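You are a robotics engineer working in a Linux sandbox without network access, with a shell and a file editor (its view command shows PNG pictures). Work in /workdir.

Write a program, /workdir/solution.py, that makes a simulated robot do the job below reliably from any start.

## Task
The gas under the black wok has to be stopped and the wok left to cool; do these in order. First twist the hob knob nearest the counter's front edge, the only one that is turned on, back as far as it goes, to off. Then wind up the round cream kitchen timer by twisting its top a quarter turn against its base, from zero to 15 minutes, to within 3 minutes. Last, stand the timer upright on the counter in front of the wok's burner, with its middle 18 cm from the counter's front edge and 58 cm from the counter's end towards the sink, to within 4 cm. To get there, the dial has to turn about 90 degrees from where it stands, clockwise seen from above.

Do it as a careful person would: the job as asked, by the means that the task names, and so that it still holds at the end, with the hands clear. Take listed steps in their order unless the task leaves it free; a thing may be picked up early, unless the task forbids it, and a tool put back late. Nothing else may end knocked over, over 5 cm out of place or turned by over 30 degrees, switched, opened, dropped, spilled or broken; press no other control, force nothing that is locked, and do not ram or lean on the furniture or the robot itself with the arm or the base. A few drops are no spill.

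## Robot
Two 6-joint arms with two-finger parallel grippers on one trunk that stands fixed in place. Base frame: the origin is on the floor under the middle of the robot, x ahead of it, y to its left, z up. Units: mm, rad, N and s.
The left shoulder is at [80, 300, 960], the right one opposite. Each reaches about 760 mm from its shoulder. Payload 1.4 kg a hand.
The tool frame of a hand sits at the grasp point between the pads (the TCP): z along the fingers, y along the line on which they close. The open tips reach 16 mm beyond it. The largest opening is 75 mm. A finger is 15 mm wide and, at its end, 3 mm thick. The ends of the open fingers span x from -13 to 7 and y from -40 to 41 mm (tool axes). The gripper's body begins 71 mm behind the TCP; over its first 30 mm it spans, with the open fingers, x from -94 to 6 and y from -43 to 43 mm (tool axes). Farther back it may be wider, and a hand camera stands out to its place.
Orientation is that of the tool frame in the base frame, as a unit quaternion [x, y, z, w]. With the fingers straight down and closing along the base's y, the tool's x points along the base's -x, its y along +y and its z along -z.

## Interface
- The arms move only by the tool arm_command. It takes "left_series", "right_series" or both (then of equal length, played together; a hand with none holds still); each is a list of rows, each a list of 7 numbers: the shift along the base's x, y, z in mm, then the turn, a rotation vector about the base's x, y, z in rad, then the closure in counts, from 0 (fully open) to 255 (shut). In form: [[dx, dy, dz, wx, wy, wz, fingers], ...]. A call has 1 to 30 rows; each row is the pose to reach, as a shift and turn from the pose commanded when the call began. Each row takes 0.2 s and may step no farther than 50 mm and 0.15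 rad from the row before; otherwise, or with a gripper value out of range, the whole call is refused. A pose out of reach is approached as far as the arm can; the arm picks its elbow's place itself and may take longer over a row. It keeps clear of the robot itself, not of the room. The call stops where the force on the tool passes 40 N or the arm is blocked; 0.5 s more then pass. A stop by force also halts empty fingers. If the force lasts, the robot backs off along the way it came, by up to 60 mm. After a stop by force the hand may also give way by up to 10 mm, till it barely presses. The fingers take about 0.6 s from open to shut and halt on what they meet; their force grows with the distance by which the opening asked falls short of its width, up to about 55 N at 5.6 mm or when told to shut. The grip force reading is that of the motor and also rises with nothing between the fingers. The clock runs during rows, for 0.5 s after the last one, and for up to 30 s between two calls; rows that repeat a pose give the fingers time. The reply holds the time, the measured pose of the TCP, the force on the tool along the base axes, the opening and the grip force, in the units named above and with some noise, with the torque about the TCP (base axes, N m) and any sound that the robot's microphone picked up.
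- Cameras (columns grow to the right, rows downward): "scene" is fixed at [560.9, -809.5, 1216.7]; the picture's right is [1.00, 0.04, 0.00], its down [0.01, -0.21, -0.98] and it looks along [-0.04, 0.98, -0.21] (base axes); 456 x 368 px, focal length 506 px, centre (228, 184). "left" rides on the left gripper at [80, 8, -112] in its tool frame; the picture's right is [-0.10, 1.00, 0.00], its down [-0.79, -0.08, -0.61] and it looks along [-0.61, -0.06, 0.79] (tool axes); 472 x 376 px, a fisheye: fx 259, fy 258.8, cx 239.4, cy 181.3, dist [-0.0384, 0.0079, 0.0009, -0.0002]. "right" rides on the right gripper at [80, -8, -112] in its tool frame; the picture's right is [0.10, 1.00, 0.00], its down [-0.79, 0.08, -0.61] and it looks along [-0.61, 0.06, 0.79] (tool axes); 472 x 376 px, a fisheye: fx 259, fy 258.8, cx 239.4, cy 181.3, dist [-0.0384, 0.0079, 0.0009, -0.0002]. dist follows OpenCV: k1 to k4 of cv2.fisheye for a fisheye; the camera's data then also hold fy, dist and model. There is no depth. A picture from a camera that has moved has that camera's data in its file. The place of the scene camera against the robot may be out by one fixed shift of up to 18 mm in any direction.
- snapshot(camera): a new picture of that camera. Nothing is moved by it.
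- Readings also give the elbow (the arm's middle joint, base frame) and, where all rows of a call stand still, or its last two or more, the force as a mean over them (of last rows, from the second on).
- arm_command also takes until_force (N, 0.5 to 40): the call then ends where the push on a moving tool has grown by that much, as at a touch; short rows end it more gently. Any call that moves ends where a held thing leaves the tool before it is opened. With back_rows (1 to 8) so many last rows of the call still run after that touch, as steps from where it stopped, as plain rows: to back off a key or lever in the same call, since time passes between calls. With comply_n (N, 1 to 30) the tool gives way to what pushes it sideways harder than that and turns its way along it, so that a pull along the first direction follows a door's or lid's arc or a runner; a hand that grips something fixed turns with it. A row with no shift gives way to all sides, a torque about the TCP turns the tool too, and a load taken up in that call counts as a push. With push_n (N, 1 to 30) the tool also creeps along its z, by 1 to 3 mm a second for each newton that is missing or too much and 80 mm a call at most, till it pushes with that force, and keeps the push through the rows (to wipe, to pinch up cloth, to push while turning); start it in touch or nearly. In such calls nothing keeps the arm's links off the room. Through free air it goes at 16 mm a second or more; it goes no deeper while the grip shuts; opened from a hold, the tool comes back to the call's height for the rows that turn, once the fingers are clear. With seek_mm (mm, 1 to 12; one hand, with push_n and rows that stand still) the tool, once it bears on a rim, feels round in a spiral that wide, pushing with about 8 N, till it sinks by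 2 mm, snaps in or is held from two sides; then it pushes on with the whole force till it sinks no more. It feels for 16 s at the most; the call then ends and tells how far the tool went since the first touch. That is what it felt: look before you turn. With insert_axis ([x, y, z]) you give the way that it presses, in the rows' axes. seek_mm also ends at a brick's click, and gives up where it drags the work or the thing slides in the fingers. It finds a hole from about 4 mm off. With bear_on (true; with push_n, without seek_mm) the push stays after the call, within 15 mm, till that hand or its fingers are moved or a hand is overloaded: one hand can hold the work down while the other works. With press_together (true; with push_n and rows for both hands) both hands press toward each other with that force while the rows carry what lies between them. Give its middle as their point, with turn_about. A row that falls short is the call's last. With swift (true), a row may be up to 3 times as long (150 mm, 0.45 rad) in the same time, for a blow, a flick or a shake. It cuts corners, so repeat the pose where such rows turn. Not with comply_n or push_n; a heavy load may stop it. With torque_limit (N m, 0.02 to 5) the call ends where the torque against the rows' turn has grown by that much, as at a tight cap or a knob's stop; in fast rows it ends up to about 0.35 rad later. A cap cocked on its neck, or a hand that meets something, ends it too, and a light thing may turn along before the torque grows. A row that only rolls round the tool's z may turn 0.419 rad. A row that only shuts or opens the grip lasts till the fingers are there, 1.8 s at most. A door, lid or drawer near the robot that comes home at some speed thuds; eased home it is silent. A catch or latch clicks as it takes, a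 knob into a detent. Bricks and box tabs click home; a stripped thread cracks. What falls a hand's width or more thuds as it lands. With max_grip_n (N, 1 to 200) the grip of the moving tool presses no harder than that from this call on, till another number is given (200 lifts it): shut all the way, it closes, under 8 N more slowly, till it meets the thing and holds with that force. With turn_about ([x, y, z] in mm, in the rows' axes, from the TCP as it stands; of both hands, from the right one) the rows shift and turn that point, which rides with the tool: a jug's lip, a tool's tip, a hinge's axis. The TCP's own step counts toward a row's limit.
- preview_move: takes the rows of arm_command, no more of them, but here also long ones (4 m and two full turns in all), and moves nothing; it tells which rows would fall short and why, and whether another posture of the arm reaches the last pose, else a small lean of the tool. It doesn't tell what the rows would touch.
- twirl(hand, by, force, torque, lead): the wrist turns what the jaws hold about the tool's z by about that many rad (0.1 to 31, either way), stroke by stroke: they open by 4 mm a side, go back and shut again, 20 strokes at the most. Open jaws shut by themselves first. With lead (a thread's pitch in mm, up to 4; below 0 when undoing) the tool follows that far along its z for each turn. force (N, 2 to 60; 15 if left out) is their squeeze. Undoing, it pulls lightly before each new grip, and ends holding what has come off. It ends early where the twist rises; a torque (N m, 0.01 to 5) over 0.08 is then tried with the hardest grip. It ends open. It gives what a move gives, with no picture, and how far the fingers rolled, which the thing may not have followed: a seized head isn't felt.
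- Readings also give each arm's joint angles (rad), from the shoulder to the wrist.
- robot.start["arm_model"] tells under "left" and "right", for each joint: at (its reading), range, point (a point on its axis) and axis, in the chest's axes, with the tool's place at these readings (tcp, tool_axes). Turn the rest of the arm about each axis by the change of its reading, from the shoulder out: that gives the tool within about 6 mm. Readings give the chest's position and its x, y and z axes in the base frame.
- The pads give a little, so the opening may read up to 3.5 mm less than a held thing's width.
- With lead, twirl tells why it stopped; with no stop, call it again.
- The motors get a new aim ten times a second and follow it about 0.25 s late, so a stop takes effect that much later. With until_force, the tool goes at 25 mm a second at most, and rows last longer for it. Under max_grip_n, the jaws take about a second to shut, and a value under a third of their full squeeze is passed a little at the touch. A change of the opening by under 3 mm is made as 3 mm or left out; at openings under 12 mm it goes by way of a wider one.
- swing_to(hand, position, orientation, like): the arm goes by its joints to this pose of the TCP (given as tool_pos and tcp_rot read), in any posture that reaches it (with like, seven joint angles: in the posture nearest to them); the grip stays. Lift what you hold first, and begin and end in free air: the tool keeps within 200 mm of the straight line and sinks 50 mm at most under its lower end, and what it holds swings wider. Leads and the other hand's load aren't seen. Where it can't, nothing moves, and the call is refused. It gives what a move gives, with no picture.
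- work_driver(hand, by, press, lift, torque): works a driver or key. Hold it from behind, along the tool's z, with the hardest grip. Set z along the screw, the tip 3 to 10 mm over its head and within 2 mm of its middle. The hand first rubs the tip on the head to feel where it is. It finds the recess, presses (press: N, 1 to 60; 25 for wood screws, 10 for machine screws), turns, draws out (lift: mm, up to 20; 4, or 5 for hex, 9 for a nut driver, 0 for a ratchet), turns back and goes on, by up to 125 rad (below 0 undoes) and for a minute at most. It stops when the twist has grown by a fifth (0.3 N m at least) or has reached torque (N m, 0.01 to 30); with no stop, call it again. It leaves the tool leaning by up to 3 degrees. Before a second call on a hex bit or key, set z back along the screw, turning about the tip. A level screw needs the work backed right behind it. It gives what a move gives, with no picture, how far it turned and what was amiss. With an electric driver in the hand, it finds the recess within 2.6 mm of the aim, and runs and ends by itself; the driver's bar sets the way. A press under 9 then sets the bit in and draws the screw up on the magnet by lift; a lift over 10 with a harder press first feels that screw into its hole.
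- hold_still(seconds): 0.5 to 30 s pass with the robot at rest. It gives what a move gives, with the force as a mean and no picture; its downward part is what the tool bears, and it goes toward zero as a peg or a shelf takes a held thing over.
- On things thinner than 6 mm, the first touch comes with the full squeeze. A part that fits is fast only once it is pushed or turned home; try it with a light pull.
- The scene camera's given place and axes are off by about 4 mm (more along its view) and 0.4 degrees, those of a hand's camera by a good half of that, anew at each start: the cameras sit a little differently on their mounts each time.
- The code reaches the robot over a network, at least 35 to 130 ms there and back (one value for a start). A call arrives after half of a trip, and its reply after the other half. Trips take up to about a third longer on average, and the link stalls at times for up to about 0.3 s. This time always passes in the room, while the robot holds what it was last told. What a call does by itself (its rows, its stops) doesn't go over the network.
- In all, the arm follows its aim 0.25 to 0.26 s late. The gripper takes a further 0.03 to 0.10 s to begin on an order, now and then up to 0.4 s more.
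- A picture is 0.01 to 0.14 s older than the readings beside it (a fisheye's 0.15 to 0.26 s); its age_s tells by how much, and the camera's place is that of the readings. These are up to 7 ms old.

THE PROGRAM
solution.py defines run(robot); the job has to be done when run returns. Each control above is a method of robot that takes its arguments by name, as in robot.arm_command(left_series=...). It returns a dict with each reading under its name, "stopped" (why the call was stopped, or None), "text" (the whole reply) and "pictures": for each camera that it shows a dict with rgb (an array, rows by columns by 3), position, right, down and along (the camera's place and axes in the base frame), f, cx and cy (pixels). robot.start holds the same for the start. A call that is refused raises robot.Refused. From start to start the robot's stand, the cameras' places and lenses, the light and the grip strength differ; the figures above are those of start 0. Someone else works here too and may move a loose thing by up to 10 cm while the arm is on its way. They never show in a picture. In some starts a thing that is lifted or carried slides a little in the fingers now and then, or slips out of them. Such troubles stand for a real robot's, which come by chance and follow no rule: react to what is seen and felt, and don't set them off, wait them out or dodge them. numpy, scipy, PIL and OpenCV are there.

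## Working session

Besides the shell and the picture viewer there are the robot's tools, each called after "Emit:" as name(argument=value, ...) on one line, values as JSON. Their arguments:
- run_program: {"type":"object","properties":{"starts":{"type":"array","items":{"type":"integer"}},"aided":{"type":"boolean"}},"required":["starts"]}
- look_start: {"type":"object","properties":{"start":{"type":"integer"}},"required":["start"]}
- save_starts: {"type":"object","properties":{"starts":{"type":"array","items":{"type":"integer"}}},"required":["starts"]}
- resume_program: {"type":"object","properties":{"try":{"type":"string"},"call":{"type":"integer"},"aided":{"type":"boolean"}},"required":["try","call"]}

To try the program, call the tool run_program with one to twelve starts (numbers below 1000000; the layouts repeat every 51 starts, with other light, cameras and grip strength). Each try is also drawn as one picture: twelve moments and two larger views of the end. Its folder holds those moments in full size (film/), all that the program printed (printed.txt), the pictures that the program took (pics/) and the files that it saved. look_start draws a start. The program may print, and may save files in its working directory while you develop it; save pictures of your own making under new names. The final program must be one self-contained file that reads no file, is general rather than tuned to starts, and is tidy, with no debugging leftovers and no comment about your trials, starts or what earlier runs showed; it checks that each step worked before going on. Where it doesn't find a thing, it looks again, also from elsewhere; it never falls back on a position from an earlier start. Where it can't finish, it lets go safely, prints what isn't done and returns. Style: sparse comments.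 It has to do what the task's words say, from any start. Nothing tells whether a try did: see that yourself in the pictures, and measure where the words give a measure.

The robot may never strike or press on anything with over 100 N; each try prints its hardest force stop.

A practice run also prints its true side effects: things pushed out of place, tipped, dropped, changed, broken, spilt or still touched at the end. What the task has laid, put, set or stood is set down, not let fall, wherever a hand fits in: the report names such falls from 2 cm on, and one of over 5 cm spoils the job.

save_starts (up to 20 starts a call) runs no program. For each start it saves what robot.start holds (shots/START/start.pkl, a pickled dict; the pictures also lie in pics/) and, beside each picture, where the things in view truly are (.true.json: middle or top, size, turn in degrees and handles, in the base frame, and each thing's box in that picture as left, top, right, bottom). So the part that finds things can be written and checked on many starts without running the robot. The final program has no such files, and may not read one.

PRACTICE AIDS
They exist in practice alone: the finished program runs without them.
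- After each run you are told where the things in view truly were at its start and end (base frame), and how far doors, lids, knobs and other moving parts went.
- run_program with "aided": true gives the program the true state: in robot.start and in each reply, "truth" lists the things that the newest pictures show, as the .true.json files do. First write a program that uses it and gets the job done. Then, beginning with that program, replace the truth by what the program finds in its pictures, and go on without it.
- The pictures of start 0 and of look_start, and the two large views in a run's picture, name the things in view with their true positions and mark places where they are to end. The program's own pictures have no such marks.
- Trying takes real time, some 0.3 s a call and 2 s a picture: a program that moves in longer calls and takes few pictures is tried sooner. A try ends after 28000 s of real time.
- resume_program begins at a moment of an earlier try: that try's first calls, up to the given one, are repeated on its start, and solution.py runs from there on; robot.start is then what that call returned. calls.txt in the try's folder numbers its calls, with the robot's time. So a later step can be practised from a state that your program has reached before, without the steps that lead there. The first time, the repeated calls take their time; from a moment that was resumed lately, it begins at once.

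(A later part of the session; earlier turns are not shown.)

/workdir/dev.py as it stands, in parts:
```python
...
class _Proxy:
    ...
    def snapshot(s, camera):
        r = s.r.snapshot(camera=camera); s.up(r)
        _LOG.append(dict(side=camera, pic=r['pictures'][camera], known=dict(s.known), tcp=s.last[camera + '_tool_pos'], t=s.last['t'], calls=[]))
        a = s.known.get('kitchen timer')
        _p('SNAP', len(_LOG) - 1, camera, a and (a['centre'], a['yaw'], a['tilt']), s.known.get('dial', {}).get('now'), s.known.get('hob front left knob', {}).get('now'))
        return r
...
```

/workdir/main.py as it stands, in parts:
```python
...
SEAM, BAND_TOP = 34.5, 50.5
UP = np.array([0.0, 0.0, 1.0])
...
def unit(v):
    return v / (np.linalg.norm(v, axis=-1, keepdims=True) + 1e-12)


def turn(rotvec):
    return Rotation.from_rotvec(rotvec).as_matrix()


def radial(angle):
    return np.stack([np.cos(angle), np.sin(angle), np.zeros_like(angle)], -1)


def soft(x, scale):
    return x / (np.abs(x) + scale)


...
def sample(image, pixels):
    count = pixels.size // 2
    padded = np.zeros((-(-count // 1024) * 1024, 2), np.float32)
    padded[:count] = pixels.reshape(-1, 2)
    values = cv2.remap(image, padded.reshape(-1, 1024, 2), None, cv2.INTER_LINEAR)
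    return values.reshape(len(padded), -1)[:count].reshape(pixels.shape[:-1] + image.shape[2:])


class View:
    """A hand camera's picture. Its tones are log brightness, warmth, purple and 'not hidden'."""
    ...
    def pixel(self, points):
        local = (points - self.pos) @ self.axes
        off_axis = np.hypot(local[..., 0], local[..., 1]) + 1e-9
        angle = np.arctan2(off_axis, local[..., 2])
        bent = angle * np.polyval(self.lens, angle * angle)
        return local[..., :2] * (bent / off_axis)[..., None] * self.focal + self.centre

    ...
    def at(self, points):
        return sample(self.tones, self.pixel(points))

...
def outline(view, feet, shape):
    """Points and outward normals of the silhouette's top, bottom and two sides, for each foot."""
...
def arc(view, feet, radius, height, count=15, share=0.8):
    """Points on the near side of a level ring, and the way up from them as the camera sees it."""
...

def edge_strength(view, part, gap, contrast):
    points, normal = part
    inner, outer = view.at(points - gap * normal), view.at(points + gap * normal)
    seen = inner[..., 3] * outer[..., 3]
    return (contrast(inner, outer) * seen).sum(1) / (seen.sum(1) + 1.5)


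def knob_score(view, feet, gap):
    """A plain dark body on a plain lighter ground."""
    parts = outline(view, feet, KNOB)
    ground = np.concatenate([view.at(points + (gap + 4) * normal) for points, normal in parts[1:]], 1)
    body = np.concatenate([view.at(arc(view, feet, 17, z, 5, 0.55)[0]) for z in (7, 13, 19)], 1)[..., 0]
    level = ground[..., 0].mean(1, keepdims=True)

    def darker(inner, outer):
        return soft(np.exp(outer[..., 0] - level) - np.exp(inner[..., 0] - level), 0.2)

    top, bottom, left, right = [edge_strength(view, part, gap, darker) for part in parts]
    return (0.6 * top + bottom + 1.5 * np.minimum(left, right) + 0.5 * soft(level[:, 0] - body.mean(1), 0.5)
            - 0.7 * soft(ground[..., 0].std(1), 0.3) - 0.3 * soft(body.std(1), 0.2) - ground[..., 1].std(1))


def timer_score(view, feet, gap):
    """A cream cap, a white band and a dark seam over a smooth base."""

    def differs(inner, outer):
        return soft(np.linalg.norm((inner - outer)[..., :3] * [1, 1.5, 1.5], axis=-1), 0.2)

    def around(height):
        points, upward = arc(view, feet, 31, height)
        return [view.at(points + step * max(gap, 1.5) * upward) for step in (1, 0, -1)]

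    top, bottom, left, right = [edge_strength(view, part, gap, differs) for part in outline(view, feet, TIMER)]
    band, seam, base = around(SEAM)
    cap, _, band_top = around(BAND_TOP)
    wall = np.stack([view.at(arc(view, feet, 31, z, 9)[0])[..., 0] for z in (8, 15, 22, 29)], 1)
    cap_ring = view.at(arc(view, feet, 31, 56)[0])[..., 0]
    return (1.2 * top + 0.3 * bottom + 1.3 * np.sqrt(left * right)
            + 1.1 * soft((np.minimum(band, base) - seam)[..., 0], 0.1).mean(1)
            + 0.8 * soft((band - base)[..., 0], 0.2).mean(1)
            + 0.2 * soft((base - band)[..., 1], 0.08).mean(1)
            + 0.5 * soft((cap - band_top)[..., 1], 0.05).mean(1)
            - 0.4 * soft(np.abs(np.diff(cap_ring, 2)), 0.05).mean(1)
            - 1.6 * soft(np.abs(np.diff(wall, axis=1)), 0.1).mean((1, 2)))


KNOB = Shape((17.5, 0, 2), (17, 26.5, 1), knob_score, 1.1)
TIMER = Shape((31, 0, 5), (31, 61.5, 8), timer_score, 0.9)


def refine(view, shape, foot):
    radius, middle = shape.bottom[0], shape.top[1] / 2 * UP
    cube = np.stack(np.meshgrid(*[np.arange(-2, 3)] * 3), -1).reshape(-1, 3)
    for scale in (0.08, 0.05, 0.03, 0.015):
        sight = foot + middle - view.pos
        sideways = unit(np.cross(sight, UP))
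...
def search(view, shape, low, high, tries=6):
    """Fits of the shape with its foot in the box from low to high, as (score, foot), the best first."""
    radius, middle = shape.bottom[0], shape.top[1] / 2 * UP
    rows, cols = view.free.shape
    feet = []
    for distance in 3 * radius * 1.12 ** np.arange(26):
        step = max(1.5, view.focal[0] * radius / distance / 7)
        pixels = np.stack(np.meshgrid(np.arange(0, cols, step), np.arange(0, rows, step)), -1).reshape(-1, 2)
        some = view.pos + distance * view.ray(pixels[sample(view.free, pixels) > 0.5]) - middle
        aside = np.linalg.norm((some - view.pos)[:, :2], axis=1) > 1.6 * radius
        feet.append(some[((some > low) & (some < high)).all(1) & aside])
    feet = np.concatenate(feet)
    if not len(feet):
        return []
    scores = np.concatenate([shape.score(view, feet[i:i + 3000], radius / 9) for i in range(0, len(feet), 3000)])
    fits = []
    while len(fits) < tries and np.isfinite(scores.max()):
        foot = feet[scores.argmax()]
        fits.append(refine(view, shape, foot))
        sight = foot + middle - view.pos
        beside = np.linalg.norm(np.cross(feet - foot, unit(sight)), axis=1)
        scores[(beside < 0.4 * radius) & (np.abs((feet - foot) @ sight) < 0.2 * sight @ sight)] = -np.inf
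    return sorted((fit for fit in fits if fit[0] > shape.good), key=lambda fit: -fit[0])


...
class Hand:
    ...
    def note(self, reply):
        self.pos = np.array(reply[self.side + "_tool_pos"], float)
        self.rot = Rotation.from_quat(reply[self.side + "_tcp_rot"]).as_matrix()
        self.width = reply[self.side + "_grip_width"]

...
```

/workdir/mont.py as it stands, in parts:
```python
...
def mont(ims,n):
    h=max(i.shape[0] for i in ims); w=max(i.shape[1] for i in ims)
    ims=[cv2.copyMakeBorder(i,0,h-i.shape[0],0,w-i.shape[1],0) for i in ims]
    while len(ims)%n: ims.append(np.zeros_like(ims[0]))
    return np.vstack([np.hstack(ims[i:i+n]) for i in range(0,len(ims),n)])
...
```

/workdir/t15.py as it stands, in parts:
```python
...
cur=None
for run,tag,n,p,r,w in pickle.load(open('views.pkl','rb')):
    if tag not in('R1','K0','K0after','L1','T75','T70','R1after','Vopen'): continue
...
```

View /workdir/pics/m.png

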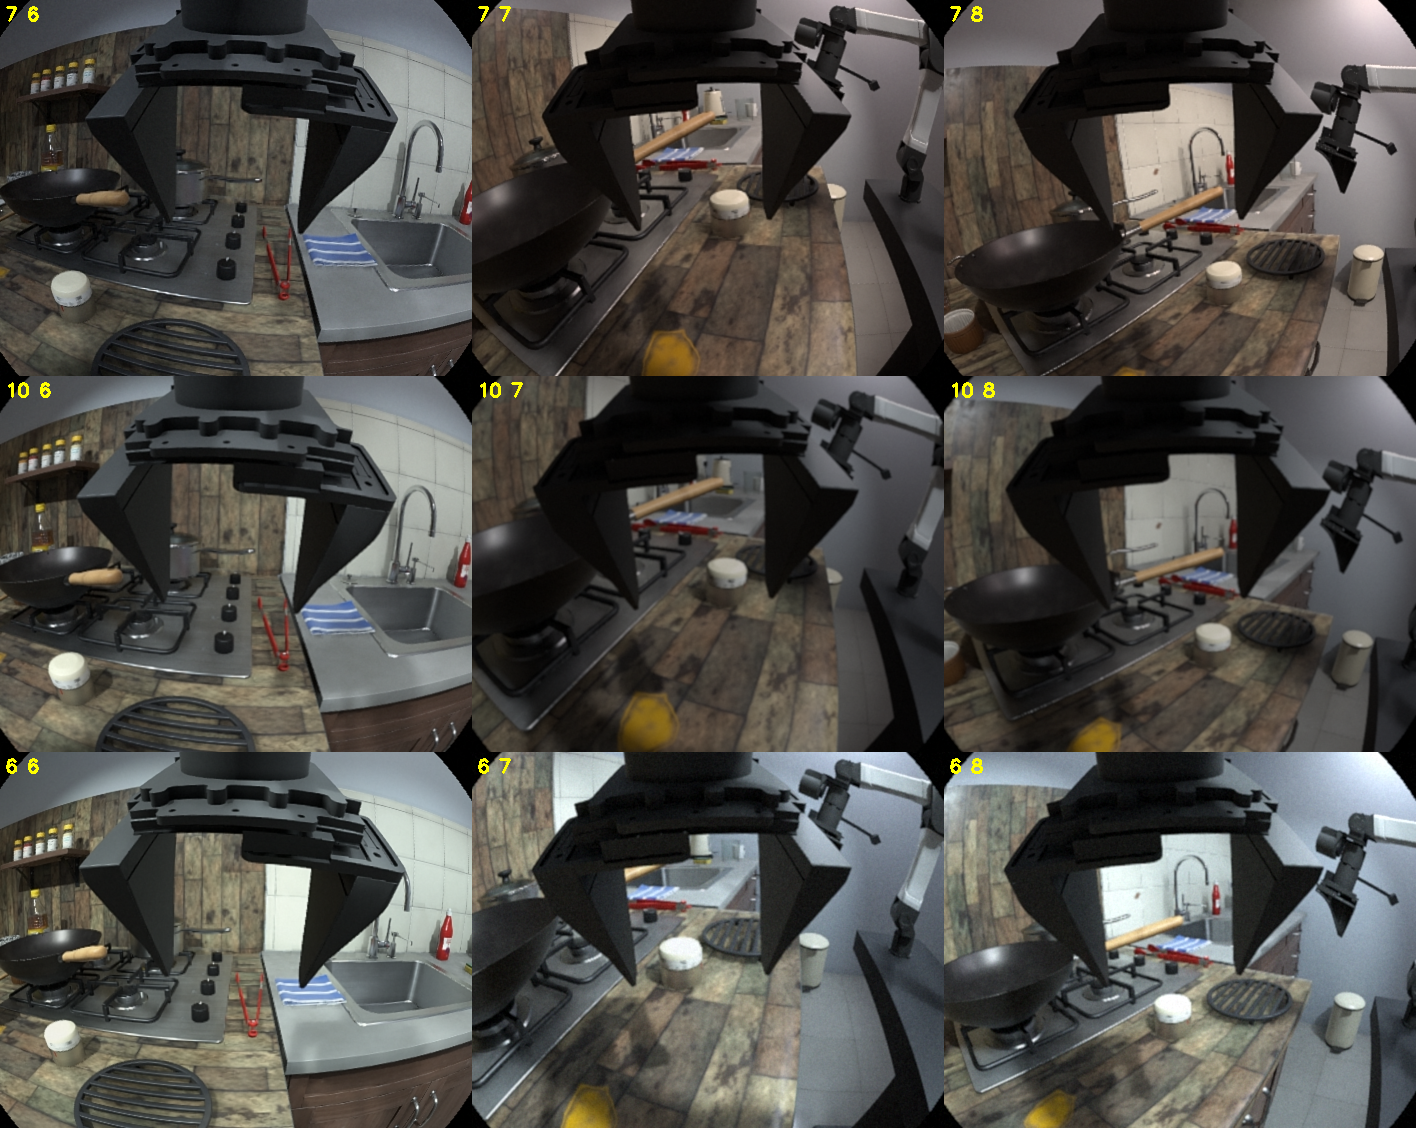

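```bash
cd /workdir && cat > lg.py <<'EOF'
import pickle,glob,numpy as np
from main import View
def load(run):
    L=pickle.load(open('runs/%s/log.pkl'%run,'rb'))
    for e in L:
        v=View(e['pic'],e['side']); 
        if 'pos' in e: v.pos,v.axes=e['pos'],e['axes']
        e['view']=v
    return L
EOF
cat > t16.py <<'EOF'
from main import *; from lg import load; from mont import mont
import pickle
ims=[]
def rect(v,K,tag):
    xs=K[0]-345+np.arange(-160,160,1.); ys=v.pos[1]-np.arange(0,400,2.)
    P=np.zeros((len(ys),len(xs),3)); P[...,0]=xs; P[...,1]=ys[:,None]; P[...,2]=905
    rgb=sample(v.rgb,v.pixel(P)); t=v.at(P)
    im=(rgb[...,::-1]*1.3).clip(0,255).astype(np.uint8).copy()
    g=np.zeros((120,len(xs),3),np.uint8)
    m=np.ma.masked_array(t[40:165,:,1],t[40:165,:,3]<1); w=np.ma.median(m,0).filled(0)
    m=np.ma.masked_array(t[40:165,:,0],t[40:165,:,3]<1); b=np.ma.median(m,0).filled(0)
    cv2.line(g,(160,0),(160,120),(90,90,90)); cv2.line(g,(0,90),(320,90),(90,90,90))
    cv2.polylines(g,[np.c_[np.arange(320),90-w*120].astype(np.int32)],0,(0,160,255))
    cv2.polylines(g,[np.c_[np.arange(320),120-(b-2.5)*40].astype(np.int32)],0,(255,255,255))
    cv2.putText(im,tag,(3,14),0,0.5,(0,255,255),1)
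    ims.append(np.vstack([im,g]))
for r in ('017_start6','017_start7','017_start10'):
    L=load(r); K=L[1]['known']['hob front left knob']['centre']
    for i in (7,8): rect(L[i]['view'],K,r[9:]+' %d'%i)
for run,tag,n,p,r,w in pickle.load(open('views.pkl','rb')):
    if tag!='L1': continue
    v=View(p,n); tcp=np.array(r['state'][n+'_tool_pos']); v.axes=turn(w)@v.axes; v.pos=tcp+turn(w)@(v.pos-tcp)
    rect(v,r['known']['hob front left knob']['centre'],run[9:]+tag)
cv2.imwrite('pics/m.png',mont(ims,4))
EOF
python t16.py
```

```text
(no output)
```

View /workdir/pics/m.png

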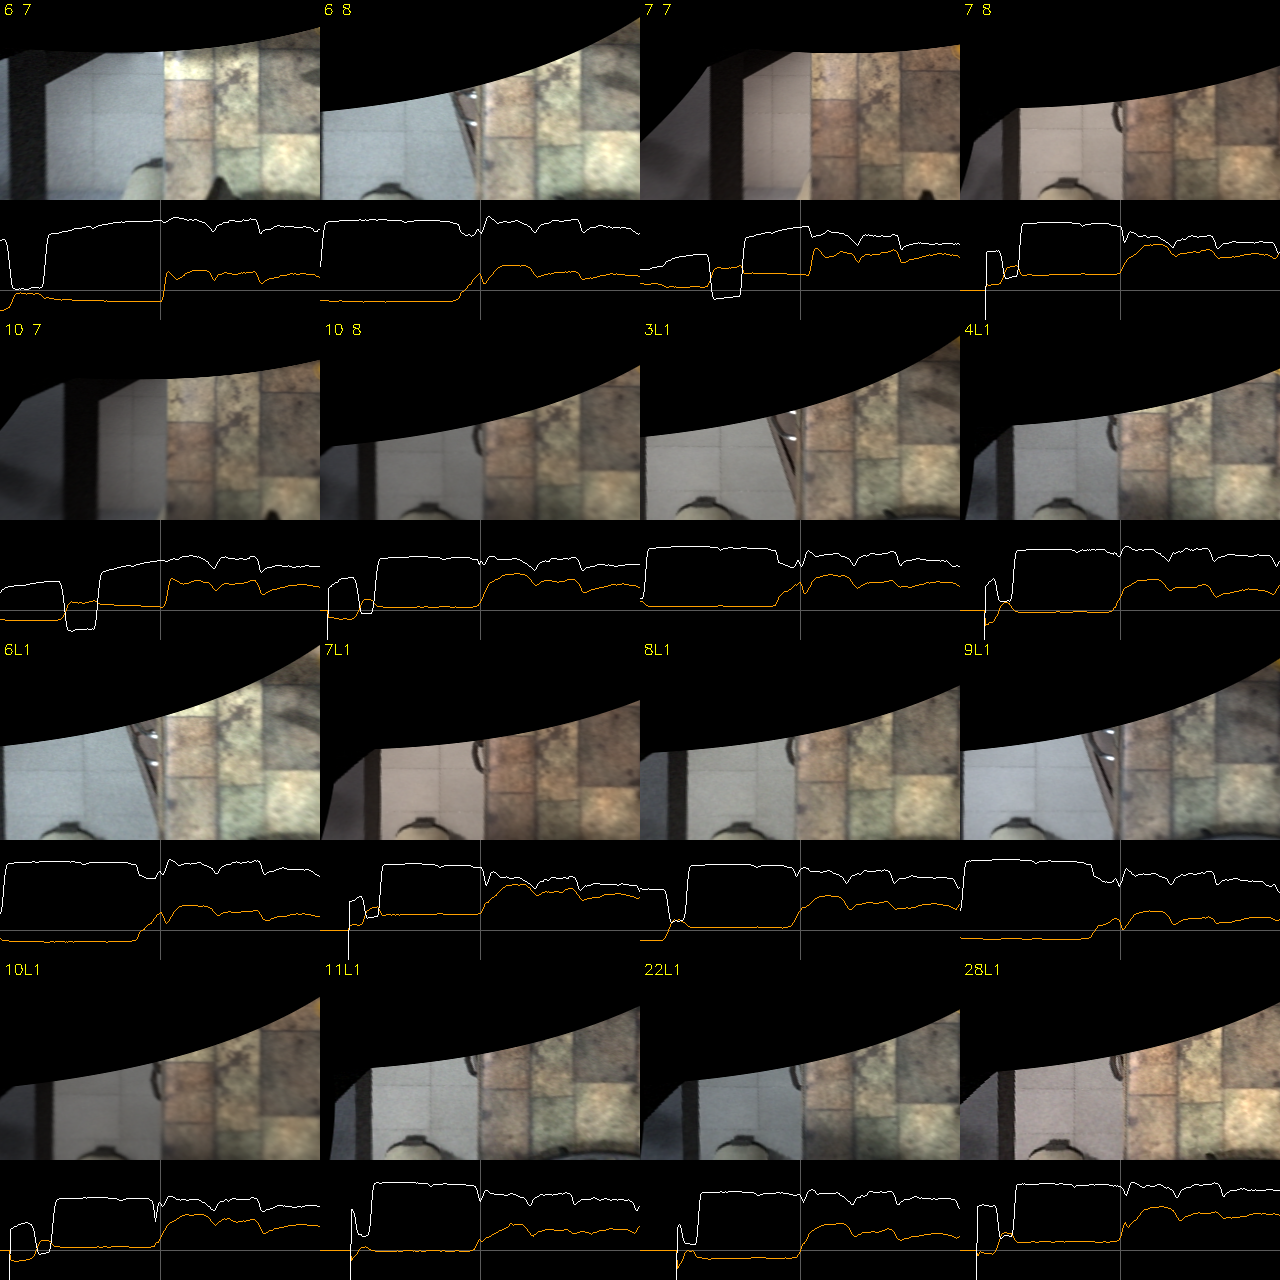

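```bash
cd /workdir && cat > dsl.py <<'EOF'
import pickle,glob,os,numpy as np
from main import *
from lg import load
def allviews(runs=None,old=True):
    """yields (name, side, view, knob_true, timer_true_foot, dial, tcp)"""
    if old:
        for run,tag,n,p,r,w in pickle.load(open('views.pkl','rb')):
            v=View(p,n); tcp=np.array(r['state'][n+'_tool_pos']); v.axes=turn(w)@v.axes; v.pos=tcp+turn(w)@(v.pos-tcp)
            k=r['known']; c=k['kitchen timer']['centre']
            yield run[4:]+':'+tag,n,v,np.array(k['hob front left knob']['centre'][:2]+[911.]),np.array([c[0],c[1],c[2]-17.]),k['dial']['now'],tcp
    for f in sorted(glob.glob('runs/*/log.pkl')):
        run=f.split('/')[1]
        if runs and not any(run.startswith(x) for x in runs): continue
        if run<'017': continue
        for i,e in enumerate(load(run)):
            k=e['known']
            if 'kitchen timer' not in k: continue
            c=k['kitchen timer']['centre']
            yield run+':%d'%i,e['side'],e['view'],np.array(k['hob front left knob']['centre'][:2]+[911.]),np.array([c[0],c[1],c[2]-17.]),k.get('dial',{}).get('now'),np.array(e['tcp'])
EOF
cat > t17.py <<'EOF'
from dsl import *
import sys
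np.set_printoptions(precision=2,suppress=True,linewidth=200)
def extra(view,feet):
    parts=outline(view,feet,TIMER)
    blue=lambda t:t[...,0]-t[...,1]/2+t[...,2]/3
    lid=view.at(feet[:,None]+np.r_[17*radial(np.arange(8)*np.pi/4),[[0,0,0]]]+61.5*UP)
    ground=np.concatenate([view.at(p+10*n) for p,n in parts[1:]],1)
    band=view.at(arc(view,feet,31,39)[0])
    g=(blue(ground)*ground[...,3]).sum(1)/(ground[...,3].sum(1)+1e-3)
    gw=(ground[...,1]*ground[...,3]).sum(1)/(ground[...,3].sum(1)+1e-3)
    return np.c_[blue(lid).mean(1)-g,blue(band).mean(1)-g,lid[...,0].std(1),lid[...,1].mean(1)-gw,band[...,1].mean(1)-gw,lid[...,3].mean(1),band[...,3].mean(1),lid[...,0].mean(1)]
rows=[]
for name,side,v,K,T,dial,tcp in allviews():
    tag=name.split(':')[1]
    if name.startswith('017_start10') and int(tag)>11: continue
    if tag in('K90','K40','Kat','K0after','R1after','Theld','Vheld','K0') or T[2]<800: continue
    if side=='right' and tag not in('R1','0'): continue
    far=np.linalg.norm(tcp-T)>200
    lo,hi=([K[0]-345,K[1]-145,880],[K[0]-35,K[1]+600,930]) if far else (T-[120,120,25],T+[120,120,25])
    fits=search(v,TIMER._replace(good=-9),np.array(lo),np.array(hi),12)
    if not fits: continue
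    F=np.array([f for s,f in fits]); X=extra(v,F)
    for (s,f),x in zip(fits,X):
        sight=unit(T+30*UP-v.pos); d=f-T; lat=np.linalg.norm(np.cross(d,sight))
        rows.append((name,far,s,lat,d@sight,f[2],x))
pickle.dump(rows,open('tf2.pkl','wb'))
EOF
time python t17.py
cat > t18.py <<'EOF'
import pickle,numpy as np
np.set_printoptions(precision=2,suppress=True,linewidth=200)
R=pickle.load(open('tf2.pkl','rb'))
for far in (1,0):
    best={}
    for r in R:
        if r[1]==far and r[3]<25 and (r[0] not in best or r[2]>best[r[0]][2]): best[r[0]]=r
    X=np.array([np.r_[r[2],r[6]] for r in best.values()]); print('far',far,'true',len(X),'of',len({r[0] for r in R if r[1]==far}));print(np.percentile(X,[0,5,50,95,100],axis=0))
    Fa=[r for r in R if r[1]==far and r[3]>50 and 875<r[5]<935]
    Fa.sort(key=lambda r:-r[2])
    for r in Fa[:8]: print(r[0],round(r[2],2),round(r[3]),round(r[5]),r[6])
    X=np.array([np.r_[r[2],r[6]] for r in Fa]); print(np.percentile(X,[0,5,50,95,100],axis=0))
EOF
python t18.py
```

```text
far 1 true 32 of 32
[[ 0.84  0.73  0.27  0.   -0.24 -0.2   1.    1.    5.05]
 [ 0.86  0.77  0.27  0.   -0.21 -0.19  1.    1.    5.17]
 [ 1.19  0.95  0.37  0.02 -0.14 -0.15  1.    1.    5.4 ]
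 [ 1.62  1.03  0.56  0.03 -0.11 -0.1   1.    1.    5.57]
 [ 1.65  1.07  0.58  0.08 -0.08 -0.08  1.    1.    5.58]]
017_start6:8 0.94 166 875 [-0.82  0.1   0.13  1.01  0.09  1.    1.    4.22]
start10:L1 0.91 172 893 [-0.4  -2.14  0.3   0.63 -0.08  1.    0.33  4.14]
017_start10:7 0.91 137 898 [-0.35 -0.16  0.31  0.77  0.01  1.    1.    3.96]
start6:L1 0.91 202 885 [-0.27  0.01  0.22  0.54  0.1   1.    0.67  4.31]
start8:L1 0.84 132 896 [-0.01 -3.11  0.1   0.11 -0.08  1.    0.21  4.69]
start9:R1 0.83 123 927 [-0.26  0.    0.22 -0.03 -0.15  1.    0.72  3.97]
017_start10:7 0.83 110 903 [-0.88 -0.09  0.19  0.81  0.    1.    1.    3.75]
017_start7:0 0.83 100 895 [-0.18 -2.48  0.26  0.06 -0.    1.    0.27  3.68]
[[-0.05 -1.16 -4.84  0.04 -1.22 -0.65  0.    0.    2.92]
 [ 0.34 -0.7  -4.46  0.08 -0.38 -0.41  1.    0.    3.56]
 [ 0.58 -0.09 -2.91  0.18  0.01 -0.09  1.    0.27  4.21]
 [ 0.8   0.51  0.19  0.41  0.58  0.06  1.    1.    4.8 ]
 [ 0.94  1.01  1.19  1.74  1.01  0.83  1.    1.    5.  ]]
far 0 true 107 of 107
[[ 0.89 -0.   -0.09  0.03 -0.23 -0.26  1.    0.73  3.72]
 [ 1.15  0.28  0.07  0.04 -0.18 -0.2   1.    0.84  4.12]
 [ 1.68  0.68  0.36  0.1  -0.11 -0.13  1.    1.    4.78]
 [ 2.1   0.98  0.71  0.26 -0.06 -0.03  1.    1.    5.25]
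 [ 2.34  1.13  0.83  0.34 -0.05  0.02  1.    1.    5.4 ]]
start11:T0 0.98 111 890 [ 0.09  0.22  0.21 -0.16 -0.17  1.    1.    4.  ]
start22:T75 0.88 54 900 [-0.17 -3.91  0.33 -0.2  -0.18  1.    0.12  4.3 ]
start28:T70 0.87 59 888 [ 0.35 -3.48  0.31  0.07 -0.21  1.    0.13  4.78]
start22:T75 0.86 54 900 [-0.18 -3.89  0.34 -0.2  -0.17  1.    0.09  4.27]
start11:T75 0.81 53 926 [ 0.34 -2.93  0.15 -0.06 -0.17  1.    0.2   4.19]
start8:T70 0.8 121 910 [-0.57  0.72  0.25 -0.24 -0.36  1.    1.    3.31]
start28:T130 0.78 71 912 [ 0.5  -3.14  0.34  0.01 -0.28  1.    0.16  4.55]
start7:T75 0.78 50 905 [-0.23 -3.73  0.37 -0.26 -0.33  1.    0.13  4.04]
[[-0.33 -3.77 -4.68  0.   -0.33 -0.38  0.    0.    0.  ]
 [-0.09 -0.74 -3.88  0.1  -0.23 -0.28  0.67  0.07  3.51]
 [ 0.4   0.05 -0.62  0.24 -0.01 -0.14  1.    0.73  4.3 ]
 [ 0.67  0.68  0.7   0.57  0.25  0.09  1.    1.    4.88]
 [ 0.98  1.28  1.11  2.05  0.77  0.75  1.    1.    5.17]]
real	1m37.550s
user	1m36.383s
sys	0m1.084s
```

```bash
cd /workdir && cp main.py main_v1.py && python - <<'EOF'
s=open('main.py').read()
a=s.index('def timer_score'); b=s.index('KNOB = Shape')
s=s[:a]+'''def timer_score(view, feet, gap):
    """A pale cap, a white band and a dark seam over a smooth base."""

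    def differs(inner, outer):
        return soft(np.linalg.norm((inner - outer)[..., :3] * [1, 1.5, 1.5], axis=-1), 0.2)

    def around(height):
        points, upward = arc(view, feet, 31, height)
        return [view.at(points + step * max(gap, 1.5) * upward) for step in (1, 0, -1)]

    def paleness(tones):
        return seen_mean(tones[..., 0] - tones[..., 1], tones, 1e-3)

    parts = outline(view, feet, TIMER)
    top, bottom, left, right = [edge_strength(view, part, gap, differs) for part in parts]
    band, seam, base = around(SEAM)
    cap, _, band_top = around(BAND_TOP)
    wall = np.stack([view.at(arc(view, feet, 31, z, 9)[0])[..., 0] for z in (8, 15, 22, 29)], 1)
    cap_ring = view.at(arc(view, feet, 31, 56)[0])[..., 0]
    lid = view.at(feet[:, None] + 16 * radial(np.arange(7) * 0.9) + TIMER.top[1] * UP)
    ground = np.concatenate([view.at(points + 10 * normal) for points, normal in parts[2:]], 1)
    return (1.2 * top + 0.3 * bottom + 1.3 * np.sqrt(left * right)
            + 0.7 * soft(paleness(lid) - paleness(ground), 0.5) * lid[..., 3].mean(1) * ground[..., 3].max(1)
            + 1.1 * seen_mean(soft((np.minimum(band, base) - seam)[..., 0], 0.1), base)
            + 0.8 * seen_mean(soft((band - base)[..., 0], 0.2), base)
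            + 0.2 * seen_mean(soft((base - band)[..., 1], 0.08), base)
            + 0.5 * seen_mean(soft((cap - band_top)[..., 1], 0.05), cap)
            - 0.4 * soft(np.abs(np.diff(cap_ring, 2)), 0.05).mean(1)
            - 1.6 * soft(np.abs(np.diff(wall, axis=1)), 0.1).mean((1, 2))
            - 0.8 * (1 - seam[..., 3].mean(1)))


'''+s[b:]
a=s.index('def edge_strength'); b=s.index('def knob_score')
s=s[:a]+'''def seen_mean(values, tones, doubt=1.5):
    return (values * tones[..., 3]).sum(1) / (tones[..., 3].sum(1) + doubt)


def edge_strength(view, part, gap, contrast):
    points, normal = part
    inner, outer = view.at(points - gap * normal), view.at(points + gap * normal)
    return seen_mean(contrast(inner, outer), np.minimum(inner, outer))


'''+s[b:]
s=s.replace('''    return sorted((fit for fit in fits if fit[0] > shape.good), key=lambda fit: -fit[0])''','''    inside = [(score, foot) for score, foot in fits if (foot > np.subtract(low, 12)).all() and (foot < np.add(high, 12)).all()]
    return sorted((fit for fit in inside if fit[0] > shape.good), key=lambda fit: -fit[0])''')
open('main.py','w').write(s)
EOF
cp tf2.pkl tf2_old.pkl; time python t17.py; python t18.py | cut -c1-60
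```

```text
far 1 true 32 of 32
[[ 1.31  0.75  0.27  0.   -0.24 -0.2   1.    1.    5.15]
 [ 1.33  0.81  0.28  0.   -0.21 -0.19  1.    1.    5.17]
 [ 1.63  0.95  0.38  0.02 -0.14 -0.16  1.    1.    5.4 ]
 [ 2.04  1.03  0.56  0.03 -0.11 -0.12  1.    1.    5.57]
 [ 2.08  1.07  0.6   0.04 -0.1  -0.1   1.    1.    5.58]]
start22:R1 1.2 93 929 [ 0.89 -0.26  0.32 -1.09 -0.11  1.    
start9:R1 1.1 80 910 [ 0.69 -0.33  0.4  -0.94 -0.1   1.    1
017_start7:0 1.07 88 918 [ 0.87 -0.26  0.42 -1.04 -0.1   1. 
start4:R1 1.05 91 930 [ 0.84 -0.28  0.31 -1.09 -0.09  1.    
start10:R1 1.01 86 922 [ 0.84 -0.26  0.38 -1.12 -0.12  1.   
017_start7:0 0.94 102 912 [ 1.18  0.04  0.55 -1.05  0.01  1.
017_start10:0 0.94 85 919 [ 0.85 -0.23  0.39 -1.08 -0.11  1.
start11:R1 0.93 84 930 [ 1.01 -0.28  0.32 -1.22 -0.1   1.   
[[-0.15 -1.16 -4.32  0.04 -1.22 -0.43  0.56  0.    3.21]
 [ 0.14 -0.01 -2.18  0.07 -1.1  -0.18  1.    0.4   3.9 ]
 [ 0.57  0.46  0.06  0.19 -0.07 -0.05  1.    1.    4.49]
 [ 0.9   0.93  0.43  0.61  0.16  0.1   1.    1.    4.97]
 [ 1.2   1.18  0.7   2.01  0.22  0.81  1.    1.    5.08]]
far 0 true 107 of 107
[[ 1.    0.13 -0.07  0.02 -0.23 -0.26  0.89  0.67  3.84]
 [ 1.3   0.35  0.08  0.04 -0.19 -0.22  1.    0.87  4.16]
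 [ 2.01  0.7   0.39  0.1  -0.12 -0.14  1.    1.    4.78]
 [ 2.41  1.02  0.78  0.25 -0.07 -0.03  1.    1.    5.25]
 [ 2.52  1.13  0.87  0.34 -0.05  0.02  1.    1.    5.4 ]]
start7:T70 0.93 113 917 [ 0.31 -0.39  0.11 -0.12 -0.15  1.  
start9:Vopen 0.91 112 904 [ 1.04  1.09  0.1  -0.03 -0.04  1.
start9:Vopen 0.9 111 906 [ 1.05  1.1   0.1  -0.03 -0.04  1. 
start9:T130 0.88 58 906 [ 0.29  0.42  0.26  0.05 -0.03  1.  
start9:Vopen 0.88 111 901 [ 1.07  1.07  0.1  -0.03 -0.02  1.
start11:T130 0.88 51 902 [ 0.3   0.47  0.3   0.11 -0.03  1. 
start22:T75 0.88 56 931 [ 0.63  0.38  0.1  -0.02  0.02  1.  
start9:Vopen 0.86 115 922 [ 0.43  1.07  0.7  -0.03 -0.04  1.
[[-0.16 -3.8  -3.74  0.   -0.67 -0.69  0.    0.07  0.  ]
 [ 0.04 -0.07 -2.2   0.09 -0.28 -0.23  0.78  0.33  3.96]
 [ 0.33  0.41  0.12  0.19 -0.07 -0.03  1.    1.    4.6 ]
 [ 0.71  0.81  0.72  0.6   0.1   0.11  1.    1.    5.07]
 [ 0.93  1.28  1.12  2.17  0.32  0.75  1.    1.    5.32]]
real	1m49.761s
user	1m47.897s
sys	0m1.284s
```

```bash
cd /workdir && sed -i 's/return seen_mean(tones\[..., 0\] - tones\[..., 1\], tones, 1e-3)/return seen_mean(tones[..., 0] - np.abs(tones[..., 1]), tones, 1e-3)/' main.py && time python t17.py; python t18.py | cut -c1-60; python - <<'EOF'
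import pickle
R=pickle.load(open('/workdir/tf2.pkl','rb'))
best={}
for r in R:
    if r[3]<25 and (r[0] not in best or r[2]>best[r[0]][2]): best[r[0]]=r
for r in sorted(best.values(),key=lambda r:r[2])[:14]: print(r[0],round(r[2],2),round(r[3]),round(r[4]),round(r[5]))
EOF
```

```text
far 1 true 32 of 32
[[ 1.31  0.75  0.27  0.   -0.24 -0.2   1.    1.    5.15]
 [ 1.33  0.81  0.28  0.   -0.21 -0.19  1.    1.    5.17]
 [ 1.63  0.95  0.39  0.02 -0.14 -0.16  1.    1.    5.4 ]
 [ 2.04  1.03  0.56  0.03 -0.11 -0.12  1.    1.    5.57]
 [ 2.08  1.07  0.6   0.04 -0.1  -0.1   1.    1.    5.58]]
start8:R1 0.89 259 922 [ 0.3   0.15  0.14 -0.09  0.01  1.   
start4:R1 0.84 276 914 [0.19 0.22 0.16 0.01 0.01 1.   1.   4
start28:R1 0.84 267 914 [ 0.3   0.19  0.14 -0.09  0.01  1.  
start22:R1 0.84 278 912 [0.12 0.16 0.19 0.04 0.01 1.   1.   
start22:R1 0.83 203 925 [ 0.25 -0.12  0.23  0.22  0.14  1.  
start11:R1 0.82 264 922 [ 0.29  0.13  0.14 -0.09  0.01  1.  
017_start10:0 0.82 262 919 [0.09 0.09 0.19 0.09 0.07 1.   1.
017_start10:11 0.81 133 878 [ 0.07 -0.31  0.1  -0.02 -0.15  
[[-0.25 -1.18 -3.9   0.03 -1.19 -0.43  0.56  0.    3.19]
 [ 0.04 -0.04 -2.24  0.06 -0.48 -0.18  1.    0.37  3.92]
 [ 0.48  0.32  0.08  0.14  0.02 -0.02  1.    1.    4.56]
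 [ 0.78  0.75  0.47  0.43  0.17  0.1   1.    1.    4.99]
 [ 0.89  1.07  0.73  1.99  0.44  0.81  1.    1.    5.08]]
far 0 true 107 of 107
[[ 1.    0.13 -0.07  0.02 -0.23 -0.26  0.89  0.67  3.84]
 [ 1.3   0.35  0.08  0.04 -0.19 -0.22  1.    0.87  4.16]
 [ 2.01  0.69  0.39  0.1  -0.12 -0.14  1.    1.    4.78]
 [ 2.41  1.02  0.78  0.25 -0.07 -0.03  1.    1.    5.25]
 [ 2.52  1.13  0.87  0.34 -0.05  0.02  1.    1.    5.4 ]]
start7:T70 0.93 113 917 [ 0.31 -0.39  0.11 -0.12 -0.15  1.  
start9:Vopen 0.91 112 904 [ 1.04  1.09  0.1  -0.03 -0.04  1.
start9:T130 0.9 58 906 [ 0.29  0.42  0.26  0.05 -0.03  1.   
start9:Vopen 0.9 111 906 [ 1.05  1.1   0.1  -0.03 -0.04  1. 
start11:T130 0.89 51 902 [ 0.3   0.47  0.3   0.11 -0.03  1. 
start22:T75 0.88 56 931 [ 0.63  0.38  0.1  -0.02  0.02  1.  
start9:Vopen 0.87 111 901 [ 1.07  1.07  0.1  -0.03 -0.02  1.
start9:Vopen 0.86 115 922 [ 0.43  1.07  0.7  -0.03 -0.04  1.
[[-0.21 -3.8  -4.    0.   -0.67 -0.69  0.    0.    0.  ]
 [ 0.01 -0.08 -2.29  0.09 -0.26 -0.23  0.75  0.33  3.98]
 [ 0.32  0.4   0.11  0.19 -0.06 -0.03  1.    1.    4.6 ]
 [ 0.7   0.78  0.73  0.56  0.1   0.11  1.    1.    5.05]
 [ 0.93  1.26  1.12  2.17  0.32  0.75  1.    1.    5.33]]
start10:Vopen 1.0 4 -1 908
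017_start7:12 1.09 11 4 899
start6:T0 1.27 14 30 908
start8:Vopen 1.28 4 1 904
start4:Vopen 1.3 8 -4 904
start6:Vopen 1.3 2 1 905
017_start10:9 1.31 10 -10 916
start11:Vopen 1.32 6 3 899
017_start10:7 1.32 4 -15 915
start10:L1 1.34 6 -7 913
017_start10:8 1.34 4 -2 908
017_start6:7 1.35 5 3 908
017_start10:10 1.36 2 -10 912
start6:L1 1.38 6 1 909
real	1m50.121s
user	1m48.573s
sys	0m1.190s
```

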